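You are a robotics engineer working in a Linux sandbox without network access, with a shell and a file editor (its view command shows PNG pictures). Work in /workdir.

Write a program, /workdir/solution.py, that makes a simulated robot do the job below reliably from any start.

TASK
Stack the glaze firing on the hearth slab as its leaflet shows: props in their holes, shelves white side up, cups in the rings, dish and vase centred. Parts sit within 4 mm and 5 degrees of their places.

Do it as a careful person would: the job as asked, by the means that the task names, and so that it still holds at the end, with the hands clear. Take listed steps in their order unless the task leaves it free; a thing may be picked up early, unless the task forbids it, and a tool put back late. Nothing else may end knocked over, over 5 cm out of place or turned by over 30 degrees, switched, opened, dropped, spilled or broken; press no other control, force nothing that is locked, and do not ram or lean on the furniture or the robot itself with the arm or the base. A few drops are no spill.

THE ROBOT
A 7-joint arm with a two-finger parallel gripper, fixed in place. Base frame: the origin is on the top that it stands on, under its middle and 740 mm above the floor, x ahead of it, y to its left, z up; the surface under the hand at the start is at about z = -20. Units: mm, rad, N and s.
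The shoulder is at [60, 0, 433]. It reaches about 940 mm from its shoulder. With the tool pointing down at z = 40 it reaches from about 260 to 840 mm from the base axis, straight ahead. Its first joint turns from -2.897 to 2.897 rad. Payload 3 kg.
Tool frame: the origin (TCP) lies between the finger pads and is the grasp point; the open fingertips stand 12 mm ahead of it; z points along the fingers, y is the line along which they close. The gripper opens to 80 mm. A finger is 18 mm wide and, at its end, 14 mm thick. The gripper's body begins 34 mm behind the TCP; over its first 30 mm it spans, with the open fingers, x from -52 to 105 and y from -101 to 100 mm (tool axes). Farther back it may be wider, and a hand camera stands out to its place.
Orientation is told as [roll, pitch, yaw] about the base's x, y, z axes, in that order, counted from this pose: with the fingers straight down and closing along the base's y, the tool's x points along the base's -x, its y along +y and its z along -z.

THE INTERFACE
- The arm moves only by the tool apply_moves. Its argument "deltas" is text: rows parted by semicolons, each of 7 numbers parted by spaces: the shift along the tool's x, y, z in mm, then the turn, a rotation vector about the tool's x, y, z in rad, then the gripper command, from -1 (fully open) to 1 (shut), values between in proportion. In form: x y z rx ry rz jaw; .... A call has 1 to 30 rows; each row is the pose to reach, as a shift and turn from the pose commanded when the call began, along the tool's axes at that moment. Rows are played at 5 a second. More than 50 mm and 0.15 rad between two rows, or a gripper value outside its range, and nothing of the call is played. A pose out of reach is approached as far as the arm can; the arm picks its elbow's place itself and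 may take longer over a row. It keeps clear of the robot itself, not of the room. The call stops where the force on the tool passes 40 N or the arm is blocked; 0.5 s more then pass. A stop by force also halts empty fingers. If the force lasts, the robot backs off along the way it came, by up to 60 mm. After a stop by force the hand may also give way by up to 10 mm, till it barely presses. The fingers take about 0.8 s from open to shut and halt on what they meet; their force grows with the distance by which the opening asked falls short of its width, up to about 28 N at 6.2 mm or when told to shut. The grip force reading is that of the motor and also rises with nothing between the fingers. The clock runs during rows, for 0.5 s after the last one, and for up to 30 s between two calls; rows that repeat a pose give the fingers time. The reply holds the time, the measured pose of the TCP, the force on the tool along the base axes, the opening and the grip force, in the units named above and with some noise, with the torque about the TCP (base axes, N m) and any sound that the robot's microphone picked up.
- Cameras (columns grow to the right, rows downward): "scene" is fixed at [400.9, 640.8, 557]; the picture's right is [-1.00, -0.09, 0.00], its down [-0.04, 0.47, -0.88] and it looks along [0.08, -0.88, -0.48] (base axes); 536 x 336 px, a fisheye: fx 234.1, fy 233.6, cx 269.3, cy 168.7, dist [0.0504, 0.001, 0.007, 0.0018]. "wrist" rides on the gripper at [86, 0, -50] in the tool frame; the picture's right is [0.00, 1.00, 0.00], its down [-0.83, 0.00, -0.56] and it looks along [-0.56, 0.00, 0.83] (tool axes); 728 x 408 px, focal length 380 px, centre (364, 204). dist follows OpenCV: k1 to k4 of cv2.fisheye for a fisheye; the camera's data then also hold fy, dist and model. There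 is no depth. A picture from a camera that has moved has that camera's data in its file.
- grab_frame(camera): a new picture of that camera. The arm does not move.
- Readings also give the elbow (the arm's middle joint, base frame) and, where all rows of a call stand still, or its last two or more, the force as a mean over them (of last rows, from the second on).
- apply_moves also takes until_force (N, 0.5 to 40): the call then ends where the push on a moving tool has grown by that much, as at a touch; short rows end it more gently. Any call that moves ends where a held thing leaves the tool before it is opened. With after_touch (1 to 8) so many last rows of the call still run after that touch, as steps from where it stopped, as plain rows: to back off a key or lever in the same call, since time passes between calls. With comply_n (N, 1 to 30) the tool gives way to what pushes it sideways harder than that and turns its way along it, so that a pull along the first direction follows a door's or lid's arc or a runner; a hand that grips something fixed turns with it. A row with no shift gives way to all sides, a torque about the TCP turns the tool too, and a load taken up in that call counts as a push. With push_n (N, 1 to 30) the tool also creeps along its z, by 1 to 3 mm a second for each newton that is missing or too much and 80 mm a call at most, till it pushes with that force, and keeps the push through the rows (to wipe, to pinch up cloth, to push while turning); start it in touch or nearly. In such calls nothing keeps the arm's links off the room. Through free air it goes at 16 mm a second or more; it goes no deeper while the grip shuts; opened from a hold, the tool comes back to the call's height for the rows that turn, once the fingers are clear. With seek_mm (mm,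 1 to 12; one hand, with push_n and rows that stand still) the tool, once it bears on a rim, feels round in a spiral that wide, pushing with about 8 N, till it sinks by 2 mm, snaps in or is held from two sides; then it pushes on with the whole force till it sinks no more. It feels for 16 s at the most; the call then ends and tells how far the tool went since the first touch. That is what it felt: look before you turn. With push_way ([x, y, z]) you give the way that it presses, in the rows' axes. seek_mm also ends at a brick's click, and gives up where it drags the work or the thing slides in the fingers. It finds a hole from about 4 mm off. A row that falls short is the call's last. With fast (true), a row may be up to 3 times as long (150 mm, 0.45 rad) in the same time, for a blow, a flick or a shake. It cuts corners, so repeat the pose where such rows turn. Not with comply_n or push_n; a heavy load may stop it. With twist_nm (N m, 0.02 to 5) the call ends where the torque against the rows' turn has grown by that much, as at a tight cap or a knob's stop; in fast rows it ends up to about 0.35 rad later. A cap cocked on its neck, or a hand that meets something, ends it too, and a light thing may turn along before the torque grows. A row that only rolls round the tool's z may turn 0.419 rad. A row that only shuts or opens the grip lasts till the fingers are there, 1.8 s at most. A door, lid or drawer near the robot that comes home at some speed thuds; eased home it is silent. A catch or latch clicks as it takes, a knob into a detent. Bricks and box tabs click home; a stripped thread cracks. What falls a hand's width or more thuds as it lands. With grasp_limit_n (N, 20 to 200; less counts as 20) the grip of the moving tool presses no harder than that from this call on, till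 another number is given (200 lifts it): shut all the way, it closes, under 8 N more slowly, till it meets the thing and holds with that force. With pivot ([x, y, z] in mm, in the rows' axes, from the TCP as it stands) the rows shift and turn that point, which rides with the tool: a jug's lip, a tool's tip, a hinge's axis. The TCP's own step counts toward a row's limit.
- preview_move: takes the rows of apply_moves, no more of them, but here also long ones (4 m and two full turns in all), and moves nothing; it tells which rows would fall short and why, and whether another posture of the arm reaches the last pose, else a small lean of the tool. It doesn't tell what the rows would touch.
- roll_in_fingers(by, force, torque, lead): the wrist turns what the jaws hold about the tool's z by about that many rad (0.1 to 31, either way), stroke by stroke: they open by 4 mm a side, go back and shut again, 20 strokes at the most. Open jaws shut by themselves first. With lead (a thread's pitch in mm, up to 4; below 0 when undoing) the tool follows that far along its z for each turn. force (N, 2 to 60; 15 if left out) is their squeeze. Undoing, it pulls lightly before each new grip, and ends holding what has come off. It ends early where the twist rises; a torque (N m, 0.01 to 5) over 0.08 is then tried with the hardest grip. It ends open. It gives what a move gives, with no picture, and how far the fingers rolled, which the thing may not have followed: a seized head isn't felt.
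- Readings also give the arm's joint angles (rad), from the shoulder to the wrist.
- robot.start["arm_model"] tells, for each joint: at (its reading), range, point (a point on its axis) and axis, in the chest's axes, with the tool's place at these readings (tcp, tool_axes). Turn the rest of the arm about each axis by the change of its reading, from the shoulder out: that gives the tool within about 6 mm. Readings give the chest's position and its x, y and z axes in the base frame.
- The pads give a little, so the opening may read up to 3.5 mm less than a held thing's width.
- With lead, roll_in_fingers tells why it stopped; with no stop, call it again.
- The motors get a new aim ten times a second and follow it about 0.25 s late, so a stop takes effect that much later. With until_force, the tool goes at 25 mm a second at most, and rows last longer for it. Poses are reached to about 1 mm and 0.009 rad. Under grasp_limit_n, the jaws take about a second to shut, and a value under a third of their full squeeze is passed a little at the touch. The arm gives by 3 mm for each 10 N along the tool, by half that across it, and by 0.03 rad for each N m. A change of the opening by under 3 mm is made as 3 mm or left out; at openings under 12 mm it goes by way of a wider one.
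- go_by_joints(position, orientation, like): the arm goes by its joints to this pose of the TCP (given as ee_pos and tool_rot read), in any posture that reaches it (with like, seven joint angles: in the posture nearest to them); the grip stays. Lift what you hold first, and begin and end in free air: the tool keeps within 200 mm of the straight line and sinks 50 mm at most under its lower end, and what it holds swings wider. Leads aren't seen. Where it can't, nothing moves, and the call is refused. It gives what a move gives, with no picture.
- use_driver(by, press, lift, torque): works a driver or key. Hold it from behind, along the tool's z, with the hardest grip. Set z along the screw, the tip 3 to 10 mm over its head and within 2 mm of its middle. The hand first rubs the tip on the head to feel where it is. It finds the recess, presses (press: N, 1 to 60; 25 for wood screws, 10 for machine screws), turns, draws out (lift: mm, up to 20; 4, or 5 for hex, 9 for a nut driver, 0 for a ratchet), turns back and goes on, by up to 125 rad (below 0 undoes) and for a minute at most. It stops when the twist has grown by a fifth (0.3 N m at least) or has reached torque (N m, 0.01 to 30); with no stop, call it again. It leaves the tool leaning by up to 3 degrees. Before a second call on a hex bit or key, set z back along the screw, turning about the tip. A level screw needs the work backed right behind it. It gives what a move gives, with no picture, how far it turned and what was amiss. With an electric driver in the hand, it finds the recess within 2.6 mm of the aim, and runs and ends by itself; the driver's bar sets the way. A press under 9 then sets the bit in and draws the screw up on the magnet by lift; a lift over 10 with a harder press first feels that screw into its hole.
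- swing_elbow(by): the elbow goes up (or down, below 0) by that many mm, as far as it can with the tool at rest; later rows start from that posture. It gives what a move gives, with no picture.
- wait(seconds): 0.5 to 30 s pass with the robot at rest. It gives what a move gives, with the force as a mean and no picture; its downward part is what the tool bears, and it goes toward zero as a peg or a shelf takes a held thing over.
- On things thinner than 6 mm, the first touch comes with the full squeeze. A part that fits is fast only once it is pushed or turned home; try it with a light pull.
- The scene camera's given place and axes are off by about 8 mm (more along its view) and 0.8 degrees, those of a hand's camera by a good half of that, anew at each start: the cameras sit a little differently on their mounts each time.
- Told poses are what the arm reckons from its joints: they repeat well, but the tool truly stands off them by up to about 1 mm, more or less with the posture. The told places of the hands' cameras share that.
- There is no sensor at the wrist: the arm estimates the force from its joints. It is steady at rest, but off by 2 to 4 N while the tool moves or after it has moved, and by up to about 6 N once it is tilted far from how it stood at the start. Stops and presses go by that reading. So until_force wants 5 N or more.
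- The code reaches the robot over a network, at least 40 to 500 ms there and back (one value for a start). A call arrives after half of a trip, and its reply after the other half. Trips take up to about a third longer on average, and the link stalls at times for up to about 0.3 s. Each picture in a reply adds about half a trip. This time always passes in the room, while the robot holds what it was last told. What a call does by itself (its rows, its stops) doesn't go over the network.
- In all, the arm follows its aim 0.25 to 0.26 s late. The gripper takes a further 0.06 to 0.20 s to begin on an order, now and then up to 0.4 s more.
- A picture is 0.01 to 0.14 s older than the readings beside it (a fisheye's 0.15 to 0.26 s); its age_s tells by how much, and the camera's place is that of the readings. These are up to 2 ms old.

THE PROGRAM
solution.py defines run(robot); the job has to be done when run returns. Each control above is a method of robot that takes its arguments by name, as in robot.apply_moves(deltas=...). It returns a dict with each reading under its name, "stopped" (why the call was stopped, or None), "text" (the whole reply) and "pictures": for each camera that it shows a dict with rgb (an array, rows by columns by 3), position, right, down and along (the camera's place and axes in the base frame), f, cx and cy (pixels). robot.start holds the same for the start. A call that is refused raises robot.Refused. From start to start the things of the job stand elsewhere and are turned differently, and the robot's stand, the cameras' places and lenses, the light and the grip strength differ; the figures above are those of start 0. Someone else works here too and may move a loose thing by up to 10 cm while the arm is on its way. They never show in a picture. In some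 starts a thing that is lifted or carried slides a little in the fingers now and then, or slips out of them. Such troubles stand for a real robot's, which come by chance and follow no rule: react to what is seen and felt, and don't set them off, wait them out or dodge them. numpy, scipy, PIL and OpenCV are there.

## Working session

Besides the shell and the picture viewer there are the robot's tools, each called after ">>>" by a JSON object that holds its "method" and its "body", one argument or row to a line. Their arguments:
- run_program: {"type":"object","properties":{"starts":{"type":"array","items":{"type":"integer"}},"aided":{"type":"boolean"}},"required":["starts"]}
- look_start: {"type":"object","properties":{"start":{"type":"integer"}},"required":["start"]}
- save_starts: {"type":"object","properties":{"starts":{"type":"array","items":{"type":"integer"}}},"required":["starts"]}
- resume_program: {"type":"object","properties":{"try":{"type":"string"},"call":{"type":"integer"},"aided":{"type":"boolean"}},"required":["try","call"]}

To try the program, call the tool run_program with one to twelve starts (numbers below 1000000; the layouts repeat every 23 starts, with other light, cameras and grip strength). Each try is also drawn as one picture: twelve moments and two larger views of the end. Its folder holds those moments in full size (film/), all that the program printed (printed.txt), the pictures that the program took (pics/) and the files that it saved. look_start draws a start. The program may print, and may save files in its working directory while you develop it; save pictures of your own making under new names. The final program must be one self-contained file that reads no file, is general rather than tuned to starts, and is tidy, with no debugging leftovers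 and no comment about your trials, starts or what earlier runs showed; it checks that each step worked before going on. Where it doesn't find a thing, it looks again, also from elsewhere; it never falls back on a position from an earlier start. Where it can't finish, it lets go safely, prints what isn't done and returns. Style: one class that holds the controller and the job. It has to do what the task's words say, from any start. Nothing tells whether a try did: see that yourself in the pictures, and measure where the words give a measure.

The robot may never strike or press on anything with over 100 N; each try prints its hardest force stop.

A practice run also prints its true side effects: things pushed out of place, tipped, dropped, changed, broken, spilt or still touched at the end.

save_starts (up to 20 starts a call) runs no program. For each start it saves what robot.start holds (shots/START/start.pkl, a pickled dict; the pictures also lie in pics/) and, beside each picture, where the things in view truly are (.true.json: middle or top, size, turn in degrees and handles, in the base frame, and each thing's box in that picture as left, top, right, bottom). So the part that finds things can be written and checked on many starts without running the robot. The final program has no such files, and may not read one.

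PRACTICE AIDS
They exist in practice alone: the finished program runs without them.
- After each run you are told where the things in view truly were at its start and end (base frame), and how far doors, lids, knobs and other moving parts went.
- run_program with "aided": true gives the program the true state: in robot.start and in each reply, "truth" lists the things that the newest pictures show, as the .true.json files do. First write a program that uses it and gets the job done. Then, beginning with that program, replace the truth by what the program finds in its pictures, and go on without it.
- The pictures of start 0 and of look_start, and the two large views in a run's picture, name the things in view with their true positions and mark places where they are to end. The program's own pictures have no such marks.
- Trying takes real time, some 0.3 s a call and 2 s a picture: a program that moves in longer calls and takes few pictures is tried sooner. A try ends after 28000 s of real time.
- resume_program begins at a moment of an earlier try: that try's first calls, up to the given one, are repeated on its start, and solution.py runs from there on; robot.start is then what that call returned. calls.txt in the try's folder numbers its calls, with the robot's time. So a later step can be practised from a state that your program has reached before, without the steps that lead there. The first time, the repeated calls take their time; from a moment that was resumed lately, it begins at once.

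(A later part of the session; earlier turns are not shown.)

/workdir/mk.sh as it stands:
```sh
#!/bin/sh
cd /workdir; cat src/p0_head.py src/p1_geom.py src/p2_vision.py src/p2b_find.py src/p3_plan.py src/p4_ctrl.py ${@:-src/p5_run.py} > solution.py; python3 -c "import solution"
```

>>> {"method": "run_program", "body": {
  "starts": [118,126,137,138,139,140,141,142,143,144],
  "aided": true
}}

```text
start 118: the program ran to its end; ended at 833 s after 474 calls; force stops 0; side effects: none; picture: runs/035_start118/film.png
truly, at the start (base frame, mm): tall kiln prop middle [353.0, 525.0, 31.0], turned -151.0 degrees; tall kiln prop middle [478.0, 462.0, 31.0], turned 27.0 degrees; tall kiln prop middle [598.0, 468.0, 31.0], turned 74.0 degrees; glazed sake cup middle [656.0, 108.0, 12.0], turned 71.0 degrees; glazed sake cup middle [452.0, 194.0, 12.0], turned -45.0 degrees; glazed sake cup middle [714.0, 282.0, 12.0], turned 142.0 degrees; kiln shelf middle [302.0, 493.0, 71.0], turned 141.0 degrees; short kiln prop middle [280.0, 621.0, 19.0], turned -151.0 degrees; short kiln prop middle [546.0, 577.0, -5.0], turned -39.0 degrees; short kiln prop middle [342.0, 746.0, -7.0], turned 45.0 degrees; glazed salt dish middle [767.0, 181.0, 7.0], turned -46.0 degrees; kiln shelf middle [242.0, 432.0, 71.0], turned 141.0 degrees; glazed posy vase middle [711.0, 18.0, 33.0], turned -47.0 degrees; leaflet middle [181.0, 280.0, 113.0], turned 135.0 degrees; cream twine cone middle [-69.0, 515.0, 48.0], turned 135.0 degrees
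truly, at the end (base frame, mm): tall kiln prop middle [521.0, 387.0, 52.0], turned -176.0 degrees; glazed sake cup middle [493.0, 337.0, 37.0], turned -10.0 degrees; kiln shelf middle [537.0, 325.0, 147.0], turned 135.0 degrees; short kiln prop middle [599.0, 308.0, 120.0], turned 164.0 degrees; short kiln prop middle [492.0, 280.0, 120.0], turned -98.0 degrees; short kiln prop middle [521.0, 387.0, 120.0], turned 52.0 degrees; kiln shelf middle [537.0, 324.0, 92.0], turned -105.0 degrees; glazed posy vase middle [538.0, 325.0, 193.0], turned -11.0 degrees; hearth slab middle [534.0, 321.0, 5.0], turned 135.0 degrees; kiln board middle [537.0, 325.0, 1.0], turned 135.0 degrees
Looking again: the tall prop slipped out of the fingers.
The firing is stacked.
t 832.4 calls 474 cpu 167

start 126: the program ran to its end; ended at 790 s after 473 calls; force stops 0; side effects: none; picture: runs/035_start126/film.png
truly, at the start (base frame, mm): tall kiln prop middle [586.0, 257.0, 31.0], turned -170.0 degrees; tall kiln prop middle [646.0, 486.0, 31.0], turned -100.0 degrees; tall kiln prop middle [457.0, 515.0, 31.0], turned 48.0 degrees; glazed sake cup middle [677.0, 334.0, 12.0], turned 79.0 degrees; glazed sake cup middle [752.0, 380.0, 12.0], turned 136.0 degrees; glazed sake cup middle [875.0, 108.0, 0.0], turned -129.0 degrees; kiln shelf middle [302.0, 563.0, 71.0], turned 141.0 degrees; short kiln prop middle [508.0, 551.0, 19.0], turned 146.0 degrees; short kiln prop middle [552.0, 571.0, 19.0], turned -136.0 degrees; short kiln prop middle [378.0, 732.0, 21.0], turned 135.0 degrees; glazed salt dish middle [728.0, 146.0, 7.0], turned -98.0 degrees; kiln shelf middle [242.0, 503.0, 71.0], turned 141.0 degrees; glazed posy vase middle [673.0,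 65.0, 33.0], turned 2.0 degrees; leaflet middle [181.0, 351.0, 113.0], turned 135.0 degrees; hearth slab middle [534.0, 392.0, 5.0], turned 135.0 degrees; kiln board middle [537.0, 396.0, 1.0], turned 135.0 degrees
truly, at the end (base frame, mm): tall kiln prop middle [492.0, 350.0, 52.0], turned -155.0 degrees; tall kiln prop middle [521.0, 458.0, 52.0], turned 44.0 degrees; glazed sake cup middle [494.0, 408.0, 37.0], turned -176.0 degrees; kiln shelf middle [536.0, 396.0, 147.0], turned -105.0 degrees; short kiln prop middle [491.0, 350.0, 120.0], turned 131.0 degrees; short kiln prop middle [599.0, 379.0, 120.0], turned -151.0 degrees; short kiln prop middle [520.0, 458.0, 120.0], turned 110.0 degrees; kiln shelf middle [537.0, 395.0, 92.0], turned -105.0 degrees; glazed posy vase middle [536.0, 396.0, 193.0], turned 48.0 degrees; hearth slab middle [534.0, 392.0, 5.0], turned 135.0 degrees; kiln board middle [537.0, 396.0, 1.0], turned 135.0 degrees
The firing is stacked.
t 789.9 calls 473 cpu 242

start 137: the program ran to its end; ended at 757 s after 496 calls; force stops 0; side effects: none; picture: runs/035_start137/film.png
truly, at the start (base frame, mm): tall kiln prop middle [401.0, 252.0, 31.0], turned 29.0 degrees; tall kiln prop middle [277.0, 634.0, -7.0], turned 44.0 degrees; tall kiln prop middle [350.0, 508.0, 26.0], turned 29.0 degrees; glazed sake cup middle [672.0, 377.0, 12.0], turned 136.0 degrees; glazed sake cup middle [781.0, 97.0, 12.0], turned -165.0 degrees; glazed sake cup middle [814.0, 248.0, 12.0], turned -30.0 degrees; kiln shelf middle [337.0, 457.0, 71.0], turned 141.0 degrees; short kiln prop middle [587.0, 537.0, -5.0], turned -46.0 degrees; short kiln prop middle [486.0, 405.0, 19.0], turned 102.0 degrees; short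 kiln prop middle [372.0, 701.0, -7.0], turned -142.0 degrees; glazed salt dish middle [730.0, 206.0, 7.0], turned 111.0 degrees; kiln shelf middle [277.0, 397.0, 71.0], turned 141.0 degrees; glazed posy vase middle [783.0, -55.0, 33.0], turned -26.0 degrees; leaflet middle [515.0, -91.0, 113.0], turned 136.0 degrees; hearth slab middle [569.0, 286.0, 5.0], turned 135.0 degrees; kiln board middle [573.0, 290.0, 1.0], turned 135.0 degrees
truly, at the end (base frame, mm): tall kiln prop middle [556.0, 352.0, 52.0], turned 15.0 degrees; glazed sake cup middle [529.0, 301.0, 37.0], turned -159.0 degrees; kiln shelf middle [572.0, 290.0, 147.0], turned 135.0 degrees; short kiln prop middle [527.0, 245.0, 120.0], turned -122.0 degrees; short kiln prop middle [557.0, 351.0, 120.0], turned 106.0 degrees; short kiln prop middle [635.0, 273.0, 120.0], turned 69.0 degrees; kiln shelf middle [573.0, 289.0, 92.0], turned -105.0 degrees; glazed posy vase middle [572.0, 290.0, 193.0], turned 8.0 degrees; hearth slab middle [569.0, 286.0, 5.0], turned 135.0 degrees; kiln board middle [573.0, 290.0, 1.0], turned 135.0 degrees
truly, parts that move: eyelet press lever turns from 0 (shut) to 75 (open) degrees: -0 at the start, -0 to -0 on the way, -0 at the end
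The firing is stacked.
t 756.5 calls 496 cpu 480

start 138: the program ran to its end; ended at 813 s after 498 calls; force stops 0; side effects: none; picture: runs/035_start138/film.png
truly, at the start (base frame, mm): tall kiln prop middle [678.0, 402.0, -7.0], turned -39.0 degrees; tall kiln prop middle [556.0, 420.0, 31.0], turned 7.0 degrees; tall kiln prop middle [344.0, 621.0, 31.0], turned 10.0 degrees; glazed sake cup middle [521.0, 57.0, 12.0], turned 126.0 degrees; glazed sake cup middle [607.0, 9.0, 12.0], turned -141.0 degrees; glazed sake cup middle [682.0, 168.0, 12.0], turned -147.0 degrees; kiln shelf middle [302.0, 422.0, 71.0], turned 141.0 degrees; short kiln prop middle [607.0, 386.0, 19.0], turned -50.0 degrees; short kiln prop middle [460.0, 619.0, -7.0], turned -47.0 degrees; short kiln prop middle [341.0, 469.0, 19.0], turned -134.0 degrees; glazed salt dish middle [779.0, 206.0, 7.0], turned 41.0 degrees; kiln shelf middle [242.0, 362.0, 71.0], turned 141.0 degrees; glazed posy vase middle [769.0, 10.0, 33.0], turned -84.0 degrees; leaflet middle [485.0, -106.0, 113.0], turned 136.0 degrees; hearth slab middle [534.0, 251.0, 5.0], turned 135.0 degrees
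truly, at the end (base frame, mm): tall kiln prop middle [492.0, 210.0, 52.0], turned -169.0 degrees; tall kiln prop middle [521.0, 317.0, 52.0], turned -25.0 degrees; glazed sake cup middle [493.0, 266.0, 37.0], turned -32.0 degrees; kiln shelf middle [537.0, 255.0, 147.0], turned 135.0 degrees; short kiln prop middle [599.0, 237.0, 120.0], turned -45.0 degrees; short kiln prop middle [492.0, 209.0, 120.0], turned -98.0 degrees; short kiln prop middle [521.0, 316.0, 120.0], turned -160.0 degrees; kiln shelf middle [538.0, 254.0, 92.0], turned -105.0 degrees; glazed posy vase middle [537.0, 254.0, 193.0], turned -59.0 degrees; hearth slab middle [534.0, 251.0, 5.0], turned 135.0 degrees; kiln board middle [537.0, 254.0, 1.0], turned 135.0 degrees
The firing is stacked.
t 812.7 calls 498 cpu 494

start 139: the program ran to its end; ended at 829 s after 488 calls; force stops 0; side effects: none; picture: runs/035_start139/film.png
truly, at the start (base frame, mm): tall kiln prop middle [585.0, 456.0, 31.0], turned 10.0 degrees; tall kiln prop middle [524.0, 500.0, 31.0], turned -94.0 degrees; tall kiln prop middle [271.0, 693.0, -7.0], turned 45.0 degrees; glazed sake cup middle [846.0, 73.0, 12.0], turned -66.0 degrees; glazed sake cup middle [764.0, 106.0, 12.0], turned -155.0 degrees; glazed sake cup middle [810.0, -26.0, 0.0], turned 45.0 degrees; kiln shelf middle [302.0, 493.0, 71.0], turned 141.0 degrees; short kiln prop middle [627.0, 413.0, 19.0], turned 148.0 degrees; short kiln prop middle [340.0, 728.0, -5.0], turned 44.0 degrees; short kiln prop middle [454.0, 698.0, -7.0], turned 135.0 degrees; glazed salt dish middle [817.0, 204.0, 7.0], turned -108.0 degrees; kiln shelf middle [242.0, 432.0, 71.0], turned 141.0 degrees; glazed posy vase middle [615.0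, 80.0, 33.0], turned 95.0 degrees; leaflet middle [494.0, -31.0, 113.0], turned 136.0 degrees; hearth slab middle [534.0, 322.0, 5.0], turned 135.0 degrees; kiln board middle [537.0, 325.0, 1.0], turned 135.0 degrees
truly, at the end (base frame, mm): tall kiln prop middle [521.0, 387.0, 52.0], turned -99.0 degrees; tall kiln prop middle [493.0, 280.0, 52.0], turned -71.0 degrees; glazed sake cup middle [493.0, 337.0, 37.0], turned -30.0 degrees; kiln shelf middle [537.0, 325.0, 147.0], turned 135.0 degrees; short kiln prop middle [521.0, 387.0, 120.0], turned 143.0 degrees; short kiln prop middle [600.0, 308.0, 120.0], turned -132.0 degrees; short kiln prop middle [493.0, 280.0, 120.0], turned 12.0 degrees; kiln shelf middle [538.0, 324.0, 92.0], turned -104.0 degrees; glazed posy vase middle [539.0, 324.0, 193.0], turned 130.0 degrees; hearth slab middle [534.0, 322.0, 5.0], turned 135.0 degrees; kiln board middle [537.0, 325.0, 1.0], turned 135.0 degrees
The firing is stacked.
t 828.3 calls 488 cpu 246

start 140: the program ran to its end; ended at 795 s after 497 calls; force stops 0; side effects: none; picture: runs/035_start140/film.png
truly, at the start (base frame, mm): tall kiln prop middle [627.0, 516.0, -5.0], turned -46.0 degrees; tall kiln prop middle [434.0, 425.0, 26.0], turned 29.0 degrees; tall kiln prop middle [581.0, 407.0, 31.0], turned 39.0 degrees; glazed sake cup middle [750.0, 201.0, 12.0], turned 52.0 degrees; glazed sake cup middle [813.0, 123.0, 12.0], turned 103.0 degrees; glazed sake cup middle [864.0, 175.0, 12.0], turned 20.0 degrees; kiln shelf middle [372.0, 422.0, 71.0], turned 141.0 degrees; short kiln prop middle [491.0, 661.0, -7.0], turned -45.0 degrees; short kiln prop middle [506.0, 342.0, 19.0], turned 158.0 degrees; short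 kiln prop middle [408.0, 469.0, 19.0], turned -175.0 degrees; glazed salt dish middle [655.0, 29.0, 7.0], turned -117.0 degrees; kiln shelf middle [312.0, 362.0, 71.0], turned 141.0 degrees; glazed posy vase middle [834.0, 4.0, 33.0], turned -109.0 degrees; leaflet middle [252.0, 210.0, 113.0], turned 135.0 degrees; hearth slab middle [605.0, 251.0, 5.0], turned 135.0 degrees; kiln board middle [608.0, 255.0, 1.0], turned 135.0 degrees
truly, at the end (base frame, mm): tall kiln prop middle [563.0, 209.0, 52.0], turned -174.0 degrees; tall kiln prop middle [592.0, 316.0, 52.0], turned 34.0 degrees; glazed sake cup middle [564.0, 266.0, 37.0], turned -143.0 degrees; kiln shelf middle [608.0, 255.0, 147.0], turned 135.0 degrees; short kiln prop middle [563.0, 209.0, 120.0], turned -82.0 degrees; short kiln prop middle [671.0, 238.0, 120.0], turned 144.0 degrees; short kiln prop middle [592.0, 316.0, 120.0], turned 160.0 degrees; kiln shelf middle [609.0, 254.0, 92.0], turned -105.0 degrees; glazed posy vase middle [609.0, 255.0, 193.0], turned -84.0 degrees; hearth slab middle [605.0, 251.0, 5.0], turned 135.0 degrees; kiln board middle [608.0, 255.0, 1.0], turned 135.0 degrees
The firing is stacked.
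t 795.1 calls 496 cpu 458

start 141: the program ran to its end; ended at 844 s after 451 calls; force stops 0; side effects: none; picture: runs/035_start141/film.png
truly, at the start (base frame, mm): tall kiln prop middle [353.0, 525.0, 31.0], turned -151.0 degrees; tall kiln prop middle [478.0, 462.0, 31.0], turned 27.0 degrees; tall kiln prop middle [598.0, 468.0, 31.0], turned 74.0 degrees; glazed sake cup middle [656.0, 108.0, 12.0], turned 71.0 degrees; glazed sake cup middle [452.0, 194.0, 12.0], turned -45.0 degrees; glazed sake cup middle [714.0, 282.0, 12.0], turned 142.0 degrees; kiln shelf middle [302.0, 493.0, 71.0], turned 141.0 degrees; short kiln prop middle [280.0, 621.0, 19.0], turned -151.0 degrees; short kiln prop middle [546.0, 577.0, -5.0], turned -39.0 degrees; short kiln prop middle [342.0, 746.0, -7.0], turned 45.0 degrees; glazed salt dish middle [767.0, 181.0, 7.0], turned -46.0 degrees; kiln shelf middle [242.0, 432.0, 71.0], turned 141.0 degrees; glazed posy vase middle [711.0, 18.0, 33.0], turned -47.0 degrees; leaflet middle [181.0, 280.0, 113.0], turned 135.0 degrees; shipping label middle [81.0, 672.0, 55.0], turned 135.0 degrees; label feeder middle [54.0, 645.0, 18.0], turned 135.0 degrees
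truly, at the end (base frame, mm): tall kiln prop middle [521.0, 387.0, 52.0], turned -176.0 degrees; tall kiln prop middle [492.0, 280.0, 52.0], turned 12.0 degrees; glazed sake cup middle [493.0, 337.0, 37.0], turned -10.0 degrees; kiln shelf middle [537.0, 325.0, 147.0], turned 135.0 degrees; short kiln prop middle [599.0, 308.0, 120.0], turned 163.0 degrees; short kiln prop middle [493.0, 279.0, 120.0], turned -104.0 degrees; short kiln prop middle [521.0, 386.0, 120.0], turned 51.0 degrees; kiln shelf middle [537.0, 325.0, 92.0], turned -105.0 degrees; glazed posy vase middle [538.0, 325.0, 193.0], turned -12.0 degrees; hearth slab middle [534.0, 321.0, 5.0], turned 135.0 degrees; kiln board middle [537.0, 325.0, 1.0], turned 135.0 degrees
The firing is stacked.
t 843.6 calls 451 cpu 165

start 142: the program ran to its end; ended at 912 s after 478 calls; force stops 0; side effects: none; picture: runs/035_start142/film.png
truly, at the start (base frame, mm): tall kiln prop middle [586.0, 552.0, -7.0], turned 73.0 degrees; tall kiln prop middle [418.0, 392.0, 31.0], turned -118.0 degrees; tall kiln prop middle [333.0, 541.0, 31.0], turned -169.0 degrees; glazed sake cup middle [718.0, 175.0, 12.0], turned -140.0 degrees; glazed sake cup middle [808.0, 233.0, 12.0], turned -51.0 degrees; glazed sake cup middle [622.0, 114.0, 12.0], turned -47.0 degrees; kiln shelf middle [302.0, 493.0, 71.0], turned 141.0 degrees; short kiln prop middle [669.0, 404.0, 19.0], turned 0.0 degrees; short kiln prop middle [562.0, 479.0, 19.0], turned 72.0 degrees; short kiln prop middle [458.0, 435.0, 19.0], turned 108.0 degrees; glazed salt dish middle [822.0, 47.0, 7.0], turned -78.0 degrees; kiln shelf middle [242.0, 432.0, 71.0], turned 141.0 degrees; glazed posy vase middle [735.0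, 275.0, 33.0], turned 53.0 degrees; hearth slab middle [534.0, 322.0, 5.0], turned 135.0 degrees; kiln board middle [537.0, 325.0, 1.0], turned 135.0 degrees; leaflet middle [181.0, 280.0, 113.0], turned 135.0 degrees
truly, at the end (base frame, mm): tall kiln prop middle [492.0, 281.0, 52.0], turned 131.0 degrees; tall kiln prop middle [521.0, 387.0, 52.0], turned 166.0 degrees; glazed sake cup middle [493.0, 337.0, 37.0], turned 18.0 degrees; kiln shelf middle [538.0, 326.0, 147.0], turned 135.0 degrees; short kiln prop middle [600.0, 309.0, 120.0], turned -5.0 degrees; short kiln prop middle [522.0, 388.0, 120.0], turned 67.0 degrees; short kiln prop middle [492.0, 280.0, 120.0], turned 94.0 degrees; kiln shelf middle [538.0, 325.0, 92.0], turned -105.0 degrees; glazed posy vase middle [538.0, 326.0, 193.0], turned 69.0 degrees; hearth slab middle [534.0, 322.0, 5.0], turned 135.0 degrees; kiln board middle [537.0, 325.0, 1.0], turned 135.0 degrees
truly, parts that move: eyelet press lever turns from 0 (shut) to 75 (open) degrees: -0 at the start, -0 to -0 on the way, -0 at the end
The firing is stacked.
t 911.5 calls 478 cpu 469

start 143: the program ran to its end; ended at 723 s after 463 calls; force stops 0; side effects: none; picture: runs/035_start143/film.png
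truly, at the start (base frame, mm): tall kiln prop middle [407.0, 752.0, -7.0], turned 134.0 degrees; tall kiln prop middle [527.0, 549.0, 31.0], turned 112.0 degrees; tall kiln prop middle [325.0, 449.0, 31.0], turned -119.0 degrees; glazed sake cup middle [583.0, 277.0, 12.0], turned -109.0 degrees; glazed sake cup middle [471.0, 198.0, 12.0], turned -43.0 degrees; glazed sake cup middle [825.0, 255.0, 12.0], turned 149.0 degrees; kiln shelf middle [231.0, 563.0, 71.0], turned 141.0 degrees; short kiln prop middle [466.0, 565.0, 5.0], turned 44.0 degrees; short kiln prop middle [617.0, 524.0, -7.0], turned -48.0 degrees; short kiln prop middle [214.0, 662.0, 19.0], turned 173.0 degrees; glazed salt dish middle [633.0, 97.0, 7.0], turned 130.0 degrees; kiln shelf middle [171.0, 503.0, 71.0], turned 141.0 degrees; glazed posy vase middle [667.0, 182.0, 33.0], turned -48.0 degrees; hearth slab middle [463.0, 392.0, 5.0], turned 135.0 degrees; leaflet middle [424.0, 46.0, 113.0], turned 134.0 degrees; kiln board middle [467.0, 396.0, 1.0], turned 135.0 degrees
truly, at the end (base frame, mm): tall kiln prop middle [421.0, 350.0, 52.0], turned 106.0 degrees; tall kiln prop middle [450.0, 458.0, 52.0], turned -125.0 degrees; glazed sake cup middle [422.0, 407.0, 37.0], turned 72.0 degrees; kiln shelf middle [467.0, 396.0, 147.0], turned -105.0 degrees; short kiln prop middle [422.0, 350.0, 120.0], turned -22.0 degrees; short kiln prop middle [529.0, 379.0, 120.0], turned -58.0 degrees; short kiln prop middle [450.0, 457.0, 120.0], turned 150.0 degrees; kiln shelf middle [467.0, 395.0, 92.0], turned -105.0 degrees; glazed posy vase middle [467.0, 396.0, 193.0], turned -23.0 degrees; hearth slab middle [463.0, 392.0, 5.0], turned 135.0 degrees; kiln board middle [467.0, 396.0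, 1.0], turned 135.0 degrees
The firing is stacked.
t 722.6 calls 463 cpu 162

start 144: the program ran to its end; ended at 928 s after 491 calls; force stops 0; side effects: none; picture: runs/035_start144/film.png
truly, at the start (base frame, mm): tall kiln prop middle [429.0, 624.0, 31.0], turned -8.0 degrees; tall kiln prop middle [88.0, 797.0, -7.0], turned 42.0 degrees; tall kiln prop middle [217.0, 661.0, 31.0], turned 116.0 degrees; glazed sake cup middle [654.0, 399.0, 12.0], turned -80.0 degrees; glazed sake cup middle [631.0, 229.0, 12.0], turned -50.0 degrees; glazed sake cup middle [503.0, 155.0, 12.0], turned 102.0 degrees; kiln shelf middle [160.0, 634.0, 71.0], turned 141.0 degrees; short kiln prop middle [606.0, 538.0, -7.0], turned -45.0 degrees; short kiln prop middle [300.0, 640.0, 21.0], turned -175.0 degrees; short kiln prop middle [334.0, 591.0, 19.0], turned -171.0 degrees; glazed salt dish middle [546.0, 283.0, 7.0], turned 59.0 degrees; kiln shelf middle [100.0, 574.0, 71.0], turned 141.0 degrees; glazed posy vase middle [677.0, 280.0, 33.0], turned -152.0 degrees; leaflet middle [351.0, 110.0, 113.0], turned 135.0 degrees; hearth slab middle [393.0, 463.0, 5.0], turned 135.0 degrees; kiln board middle [396.0, 467.0, 1.0], turned 135.0 degrees
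truly, at the end (base frame, mm): kiln shelf middle [396.0, 466.0, 147.0], turned -105.0 degrees; short kiln prop middle [350.0, 421.0, 120.0], turned 162.0 degrees; short kiln prop middle [380.0, 529.0, 120.0], turned 169.0 degrees; short kiln prop middle [458.0, 450.0, 120.0], turned 165.0 degrees; kiln shelf middle [396.0, 466.0, 92.0], turned -105.0 degrees; glazed posy vase middle [396.0, 466.0, 193.0], turned -117.0 degrees; hearth slab middle [392.0, 463.0, 5.0], turned 135.0 degrees; kiln board middle [396.0, 466.0, 1.0], turned 135.0 degrees
truly, parts that move: eyelet press lever turns from 0 (shut) to 75 (open) degrees: -0 at the start, -0 to -0 on the way, -0 at the end
The firing is stacked.
t 926.9 calls 491 cpu 729
```

```bash
cd /workdir; export OMP_NUM_THREADS=1; cat tmp/t65.py; python3 tmp/t65.py 035; grep -h -o -E "joints.*dq[0-9.]+" runs/035_*/log.txt | grep -o -E "dq[0-9.]+" | sort | uniq -c | tail -8; grep -c REFUSED runs/035_*/log.txt
```

```text
# end offsets of the stacked parts from their ideal places, by truth
import sys,glob,pickle,re;sys.path.insert(0,'/workdir')
exec(open('/workdir/solution.py').read())
np.set_printoptions(precision=1,suppress=True,linewidth=170)
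for d in sorted(sum((glob.glob(f'/workdir/runs/{r}_start*') for r in sys.argv[1:]),[])):
    T={};st=None
    for f in sorted(glob.glob(d+'/v*.pkl'))[-8:]:
        v=pickle.load(open(f,'rb'));st=v['state']
        if v['truth'] and len(v['truth'])>len(T): pass
        if v['truth']: last=v
    V=[pickle.load(open(f,'rb')) for f in sorted(glob.glob(d+'/v*.pkl'))[-3:]]
    sl=st['slab'];out={}
    for v in V:
        for t in v['truth'] or []:
            c=np.array(t['centre'],float);n=t['name'];p=to_local(body('f',sl.pos*[1,1,0],sl.R),c)
            if np.hypot(*p[:2])>90 or c[2]<25: continue
            if 'prop' in n: i=norm(HOLES[:,:2]-p[:2]).argmin();e=p[:2]-HOLES[i,:2];k=n[:2]+str(i)
            elif 'cup' in n: i=norm(RINGS[:,:2]-p[:2]).argmin();e=p[:2]-RINGS[i,:2];k='cu'+str(i)
            elif 'shelf' in n: e=p[:2];k='S1' if c[2]<120 else 'S2'
            elif 'glazed' in n: e=p[:2];k=n.split()[-1][:2]
            else: continue
            out[k]=e
    print(d[-12:],' '.join('%s %.1f'%(k,norm(out[k])) for k in ['ta0','ta1','ta2','cu0','cu1','cu2','S1','sh0','sh1','sh2','di','S2','va'] if k in out))
035_start118 ta0 0.4 ta1 0.7 ta2 0.2 cu0 0.2 cu1 0.6 cu2 0.9 S1 1.3 sh0 0.4 sh1 0.7 sh2 0.2 di 0.7 S2 0.7 va 0.3
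035_start126 ta0 0.5 ta1 0.5 ta2 1.3 cu0 1.9 cu1 1.3 cu2 0.8 S1 0.3 sh0 0.6 sh1 0.4 sh2 0.9 di 0.3 S2 1.1 va 1.2
035_start137 ta0 0.6 ta1 0.7 ta2 0.6 cu0 0.8 cu1 0.3 cu2 0.9 S1 0.7 sh0 0.8 sh1 0.3 sh2 0.8 di 1.0 S2 1.0 va 1.0
035_start138 ta0 0.5 ta1 0.5 ta2 0.3 cu0 0.8 cu1 0.8 cu2 0.4 S1 1.0 sh0 0.7 sh1 1.3 sh2 0.7 di 1.0 S2 0.6 va 1.1
035_start139 ta0 0.4 ta1 0.7 ta2 0.5 cu0 0.6 cu1 0.5 cu2 1.7 S1 0.9 sh0 0.4 sh1 0.4 sh2 0.5 di 0.9 S2 1.0 va 1.3
035_start140 ta0 0.3 ta1 0.5 ta2 0.0 cu0 0.2 cu1 1.3 cu2 0.3 S1 0.5 sh0 0.3 sh1 0.7 sh2 0.1 di 0.9 S2 0.9 va 0.8
035_start141 ta0 1.0 ta1 1.3 ta2 0.8 cu0 0.8 cu1 1.2 cu2 0.4 S1 1.0 sh0 0.5 sh1 0.7 sh2 0.5 di 0.6 S2 1.1 va 0.5
035_start142 ta0 1.3 ta1 0.7 ta2 0.2 cu0 0.2 cu1 0.7 cu2 0.6 S1 0.4 sh0 0.4 sh1 0.9 sh2 1.6 di 0.4 S2 1.1 va 1.1
035_start143 ta0 1.0 ta1 0.8 ta2 0.4 cu0 1.0 cu1 1.0 cu2 0.7 S1 1.0 sh0 0.8 sh1 0.5 sh2 0.9 di 1.0 S2 0.0 va 0.0
035_start144 ta0 0.7 ta1 1.0 ta2 0.7 cu0 0.7 cu1 1.1 cu2 1.0 S1 0.6 sh0 0.8 sh1 0.2 sh2 0.8 di 0.4 S2 0.7 va 0.7
     68 dq0.05
     31 dq0.06
     15 dq0.07
      3 dq0.08
      3 dq0.09
      4 dq0.10
      1 dq0.11
      1 dq0.16
runs/035_start118/log.txt:0
runs/035_start126/log.txt:0
runs/035_start137/log.txt:0
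runs/035_start138/log.txt:0
runs/035_start139/log.txt:0
runs/035_start140/log.txt:1
runs/035_start141/log.txt:0
runs/035_start142/log.txt:0
runs/035_start143/log.txt:0
runs/035_start144/log.txt:0
```

View /workdir/runs/035_start144/film.png

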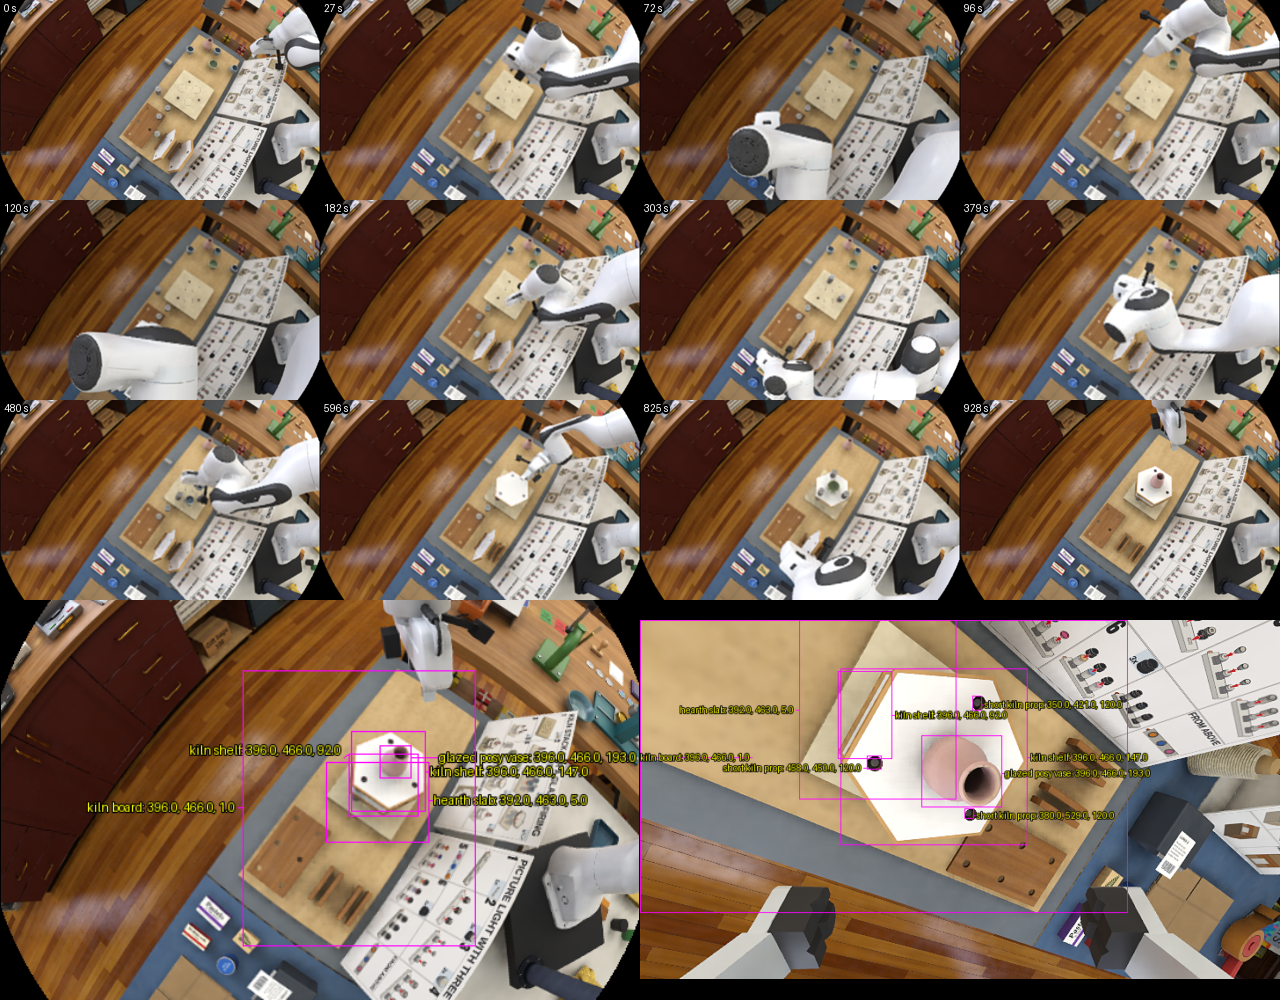

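```bash
cd /workdir; cp -r src src_v9; ./mk.sh; wc -l solution.py; awk 'length>120' solution.py; grep -n -E "truth|open\(|pickle|import |print\(|# " solution.py | grep -v -- "------" | cut -c1-170; python3 - <<'E'
import ast,re
src=open('/workdir/solution.py').read();t=ast.parse(src)
names=[]
for n in ast.walk(t):
    if isinstance(n,(ast.FunctionDef,ast.ClassDef)): names.append(n.name)
for n in t.body:
    if isinstance(n,ast.Assign):
        names+=[x.id for x in ast.walk(n.targets[0]) if isinstance(x,ast.Name)]
print('unused:',[n for n in names if len(re.findall(r'\b'+n+r'\b',src))<2])
E
tail -8 solution.py; md5sum solution.py; ls runs/035_start144/pics | head -5; ls runs/035_start144/pics | wc -l; df -h /workdir | tail -1
```

```text
1926 solution.py
10:import contextlib
11:import functools
12:import itertools
13:from types import SimpleNamespace as Record
15:import cv2
16:import numpy as np
17:from scipy import ndimage
18:from scipy.spatial.transform import Rotation
123:# The round parts as (radius, height) from the middle of the foot over the rim, about their middle.
218:# Balls (x, y, z, radius) that cover the links, each in its own frame, and the hand in the tool's.
326:# An edge shows either as a step between two tones or as a thin dark line.
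605:# Mixtures for the parts' shades, less the slab's: a weight, then three means and three spreads.
983:    if kind in PROPS:  # end to end, by the shoulders beside its pegs
1370:# The leaflet's steps: the kind of part, its tier, the places on that tier and their height over the slab.
1376:# Views in the board's frame: a target, the way to look, the distance and the axis that lies across the picture.
1387:FOLLOWED = 0.6  # the share of the stack's offset that a part follows, so that the pegs' play does not add up
1715:        self.load.pos[1] = 0.0  # the fingers centre what they close on
1907:                print(f"Looking again: {setback}.")
1916:            print("The firing is stacked.")
1919:            print(f"Stopped: {reason}. Not in place: {', '.join(undone)}.")
unused: []
            print(f"Stopped: {reason}. Not in place: {', '.join(undone)}.")
            with contextlib.suppress(Setback, self.robot.Refused):
                if self.load:
                    self.let_go()


def run(robot):
    KilnStacker(robot).run()
c709de6c02e22cd7548b7b254ffa6344  solution.py
000_scene.json
000_scene.png
000_wrist.json
000_wrist.png
005_wrist.json
206
/dev/vda        252G   16G   66G  20% /
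```

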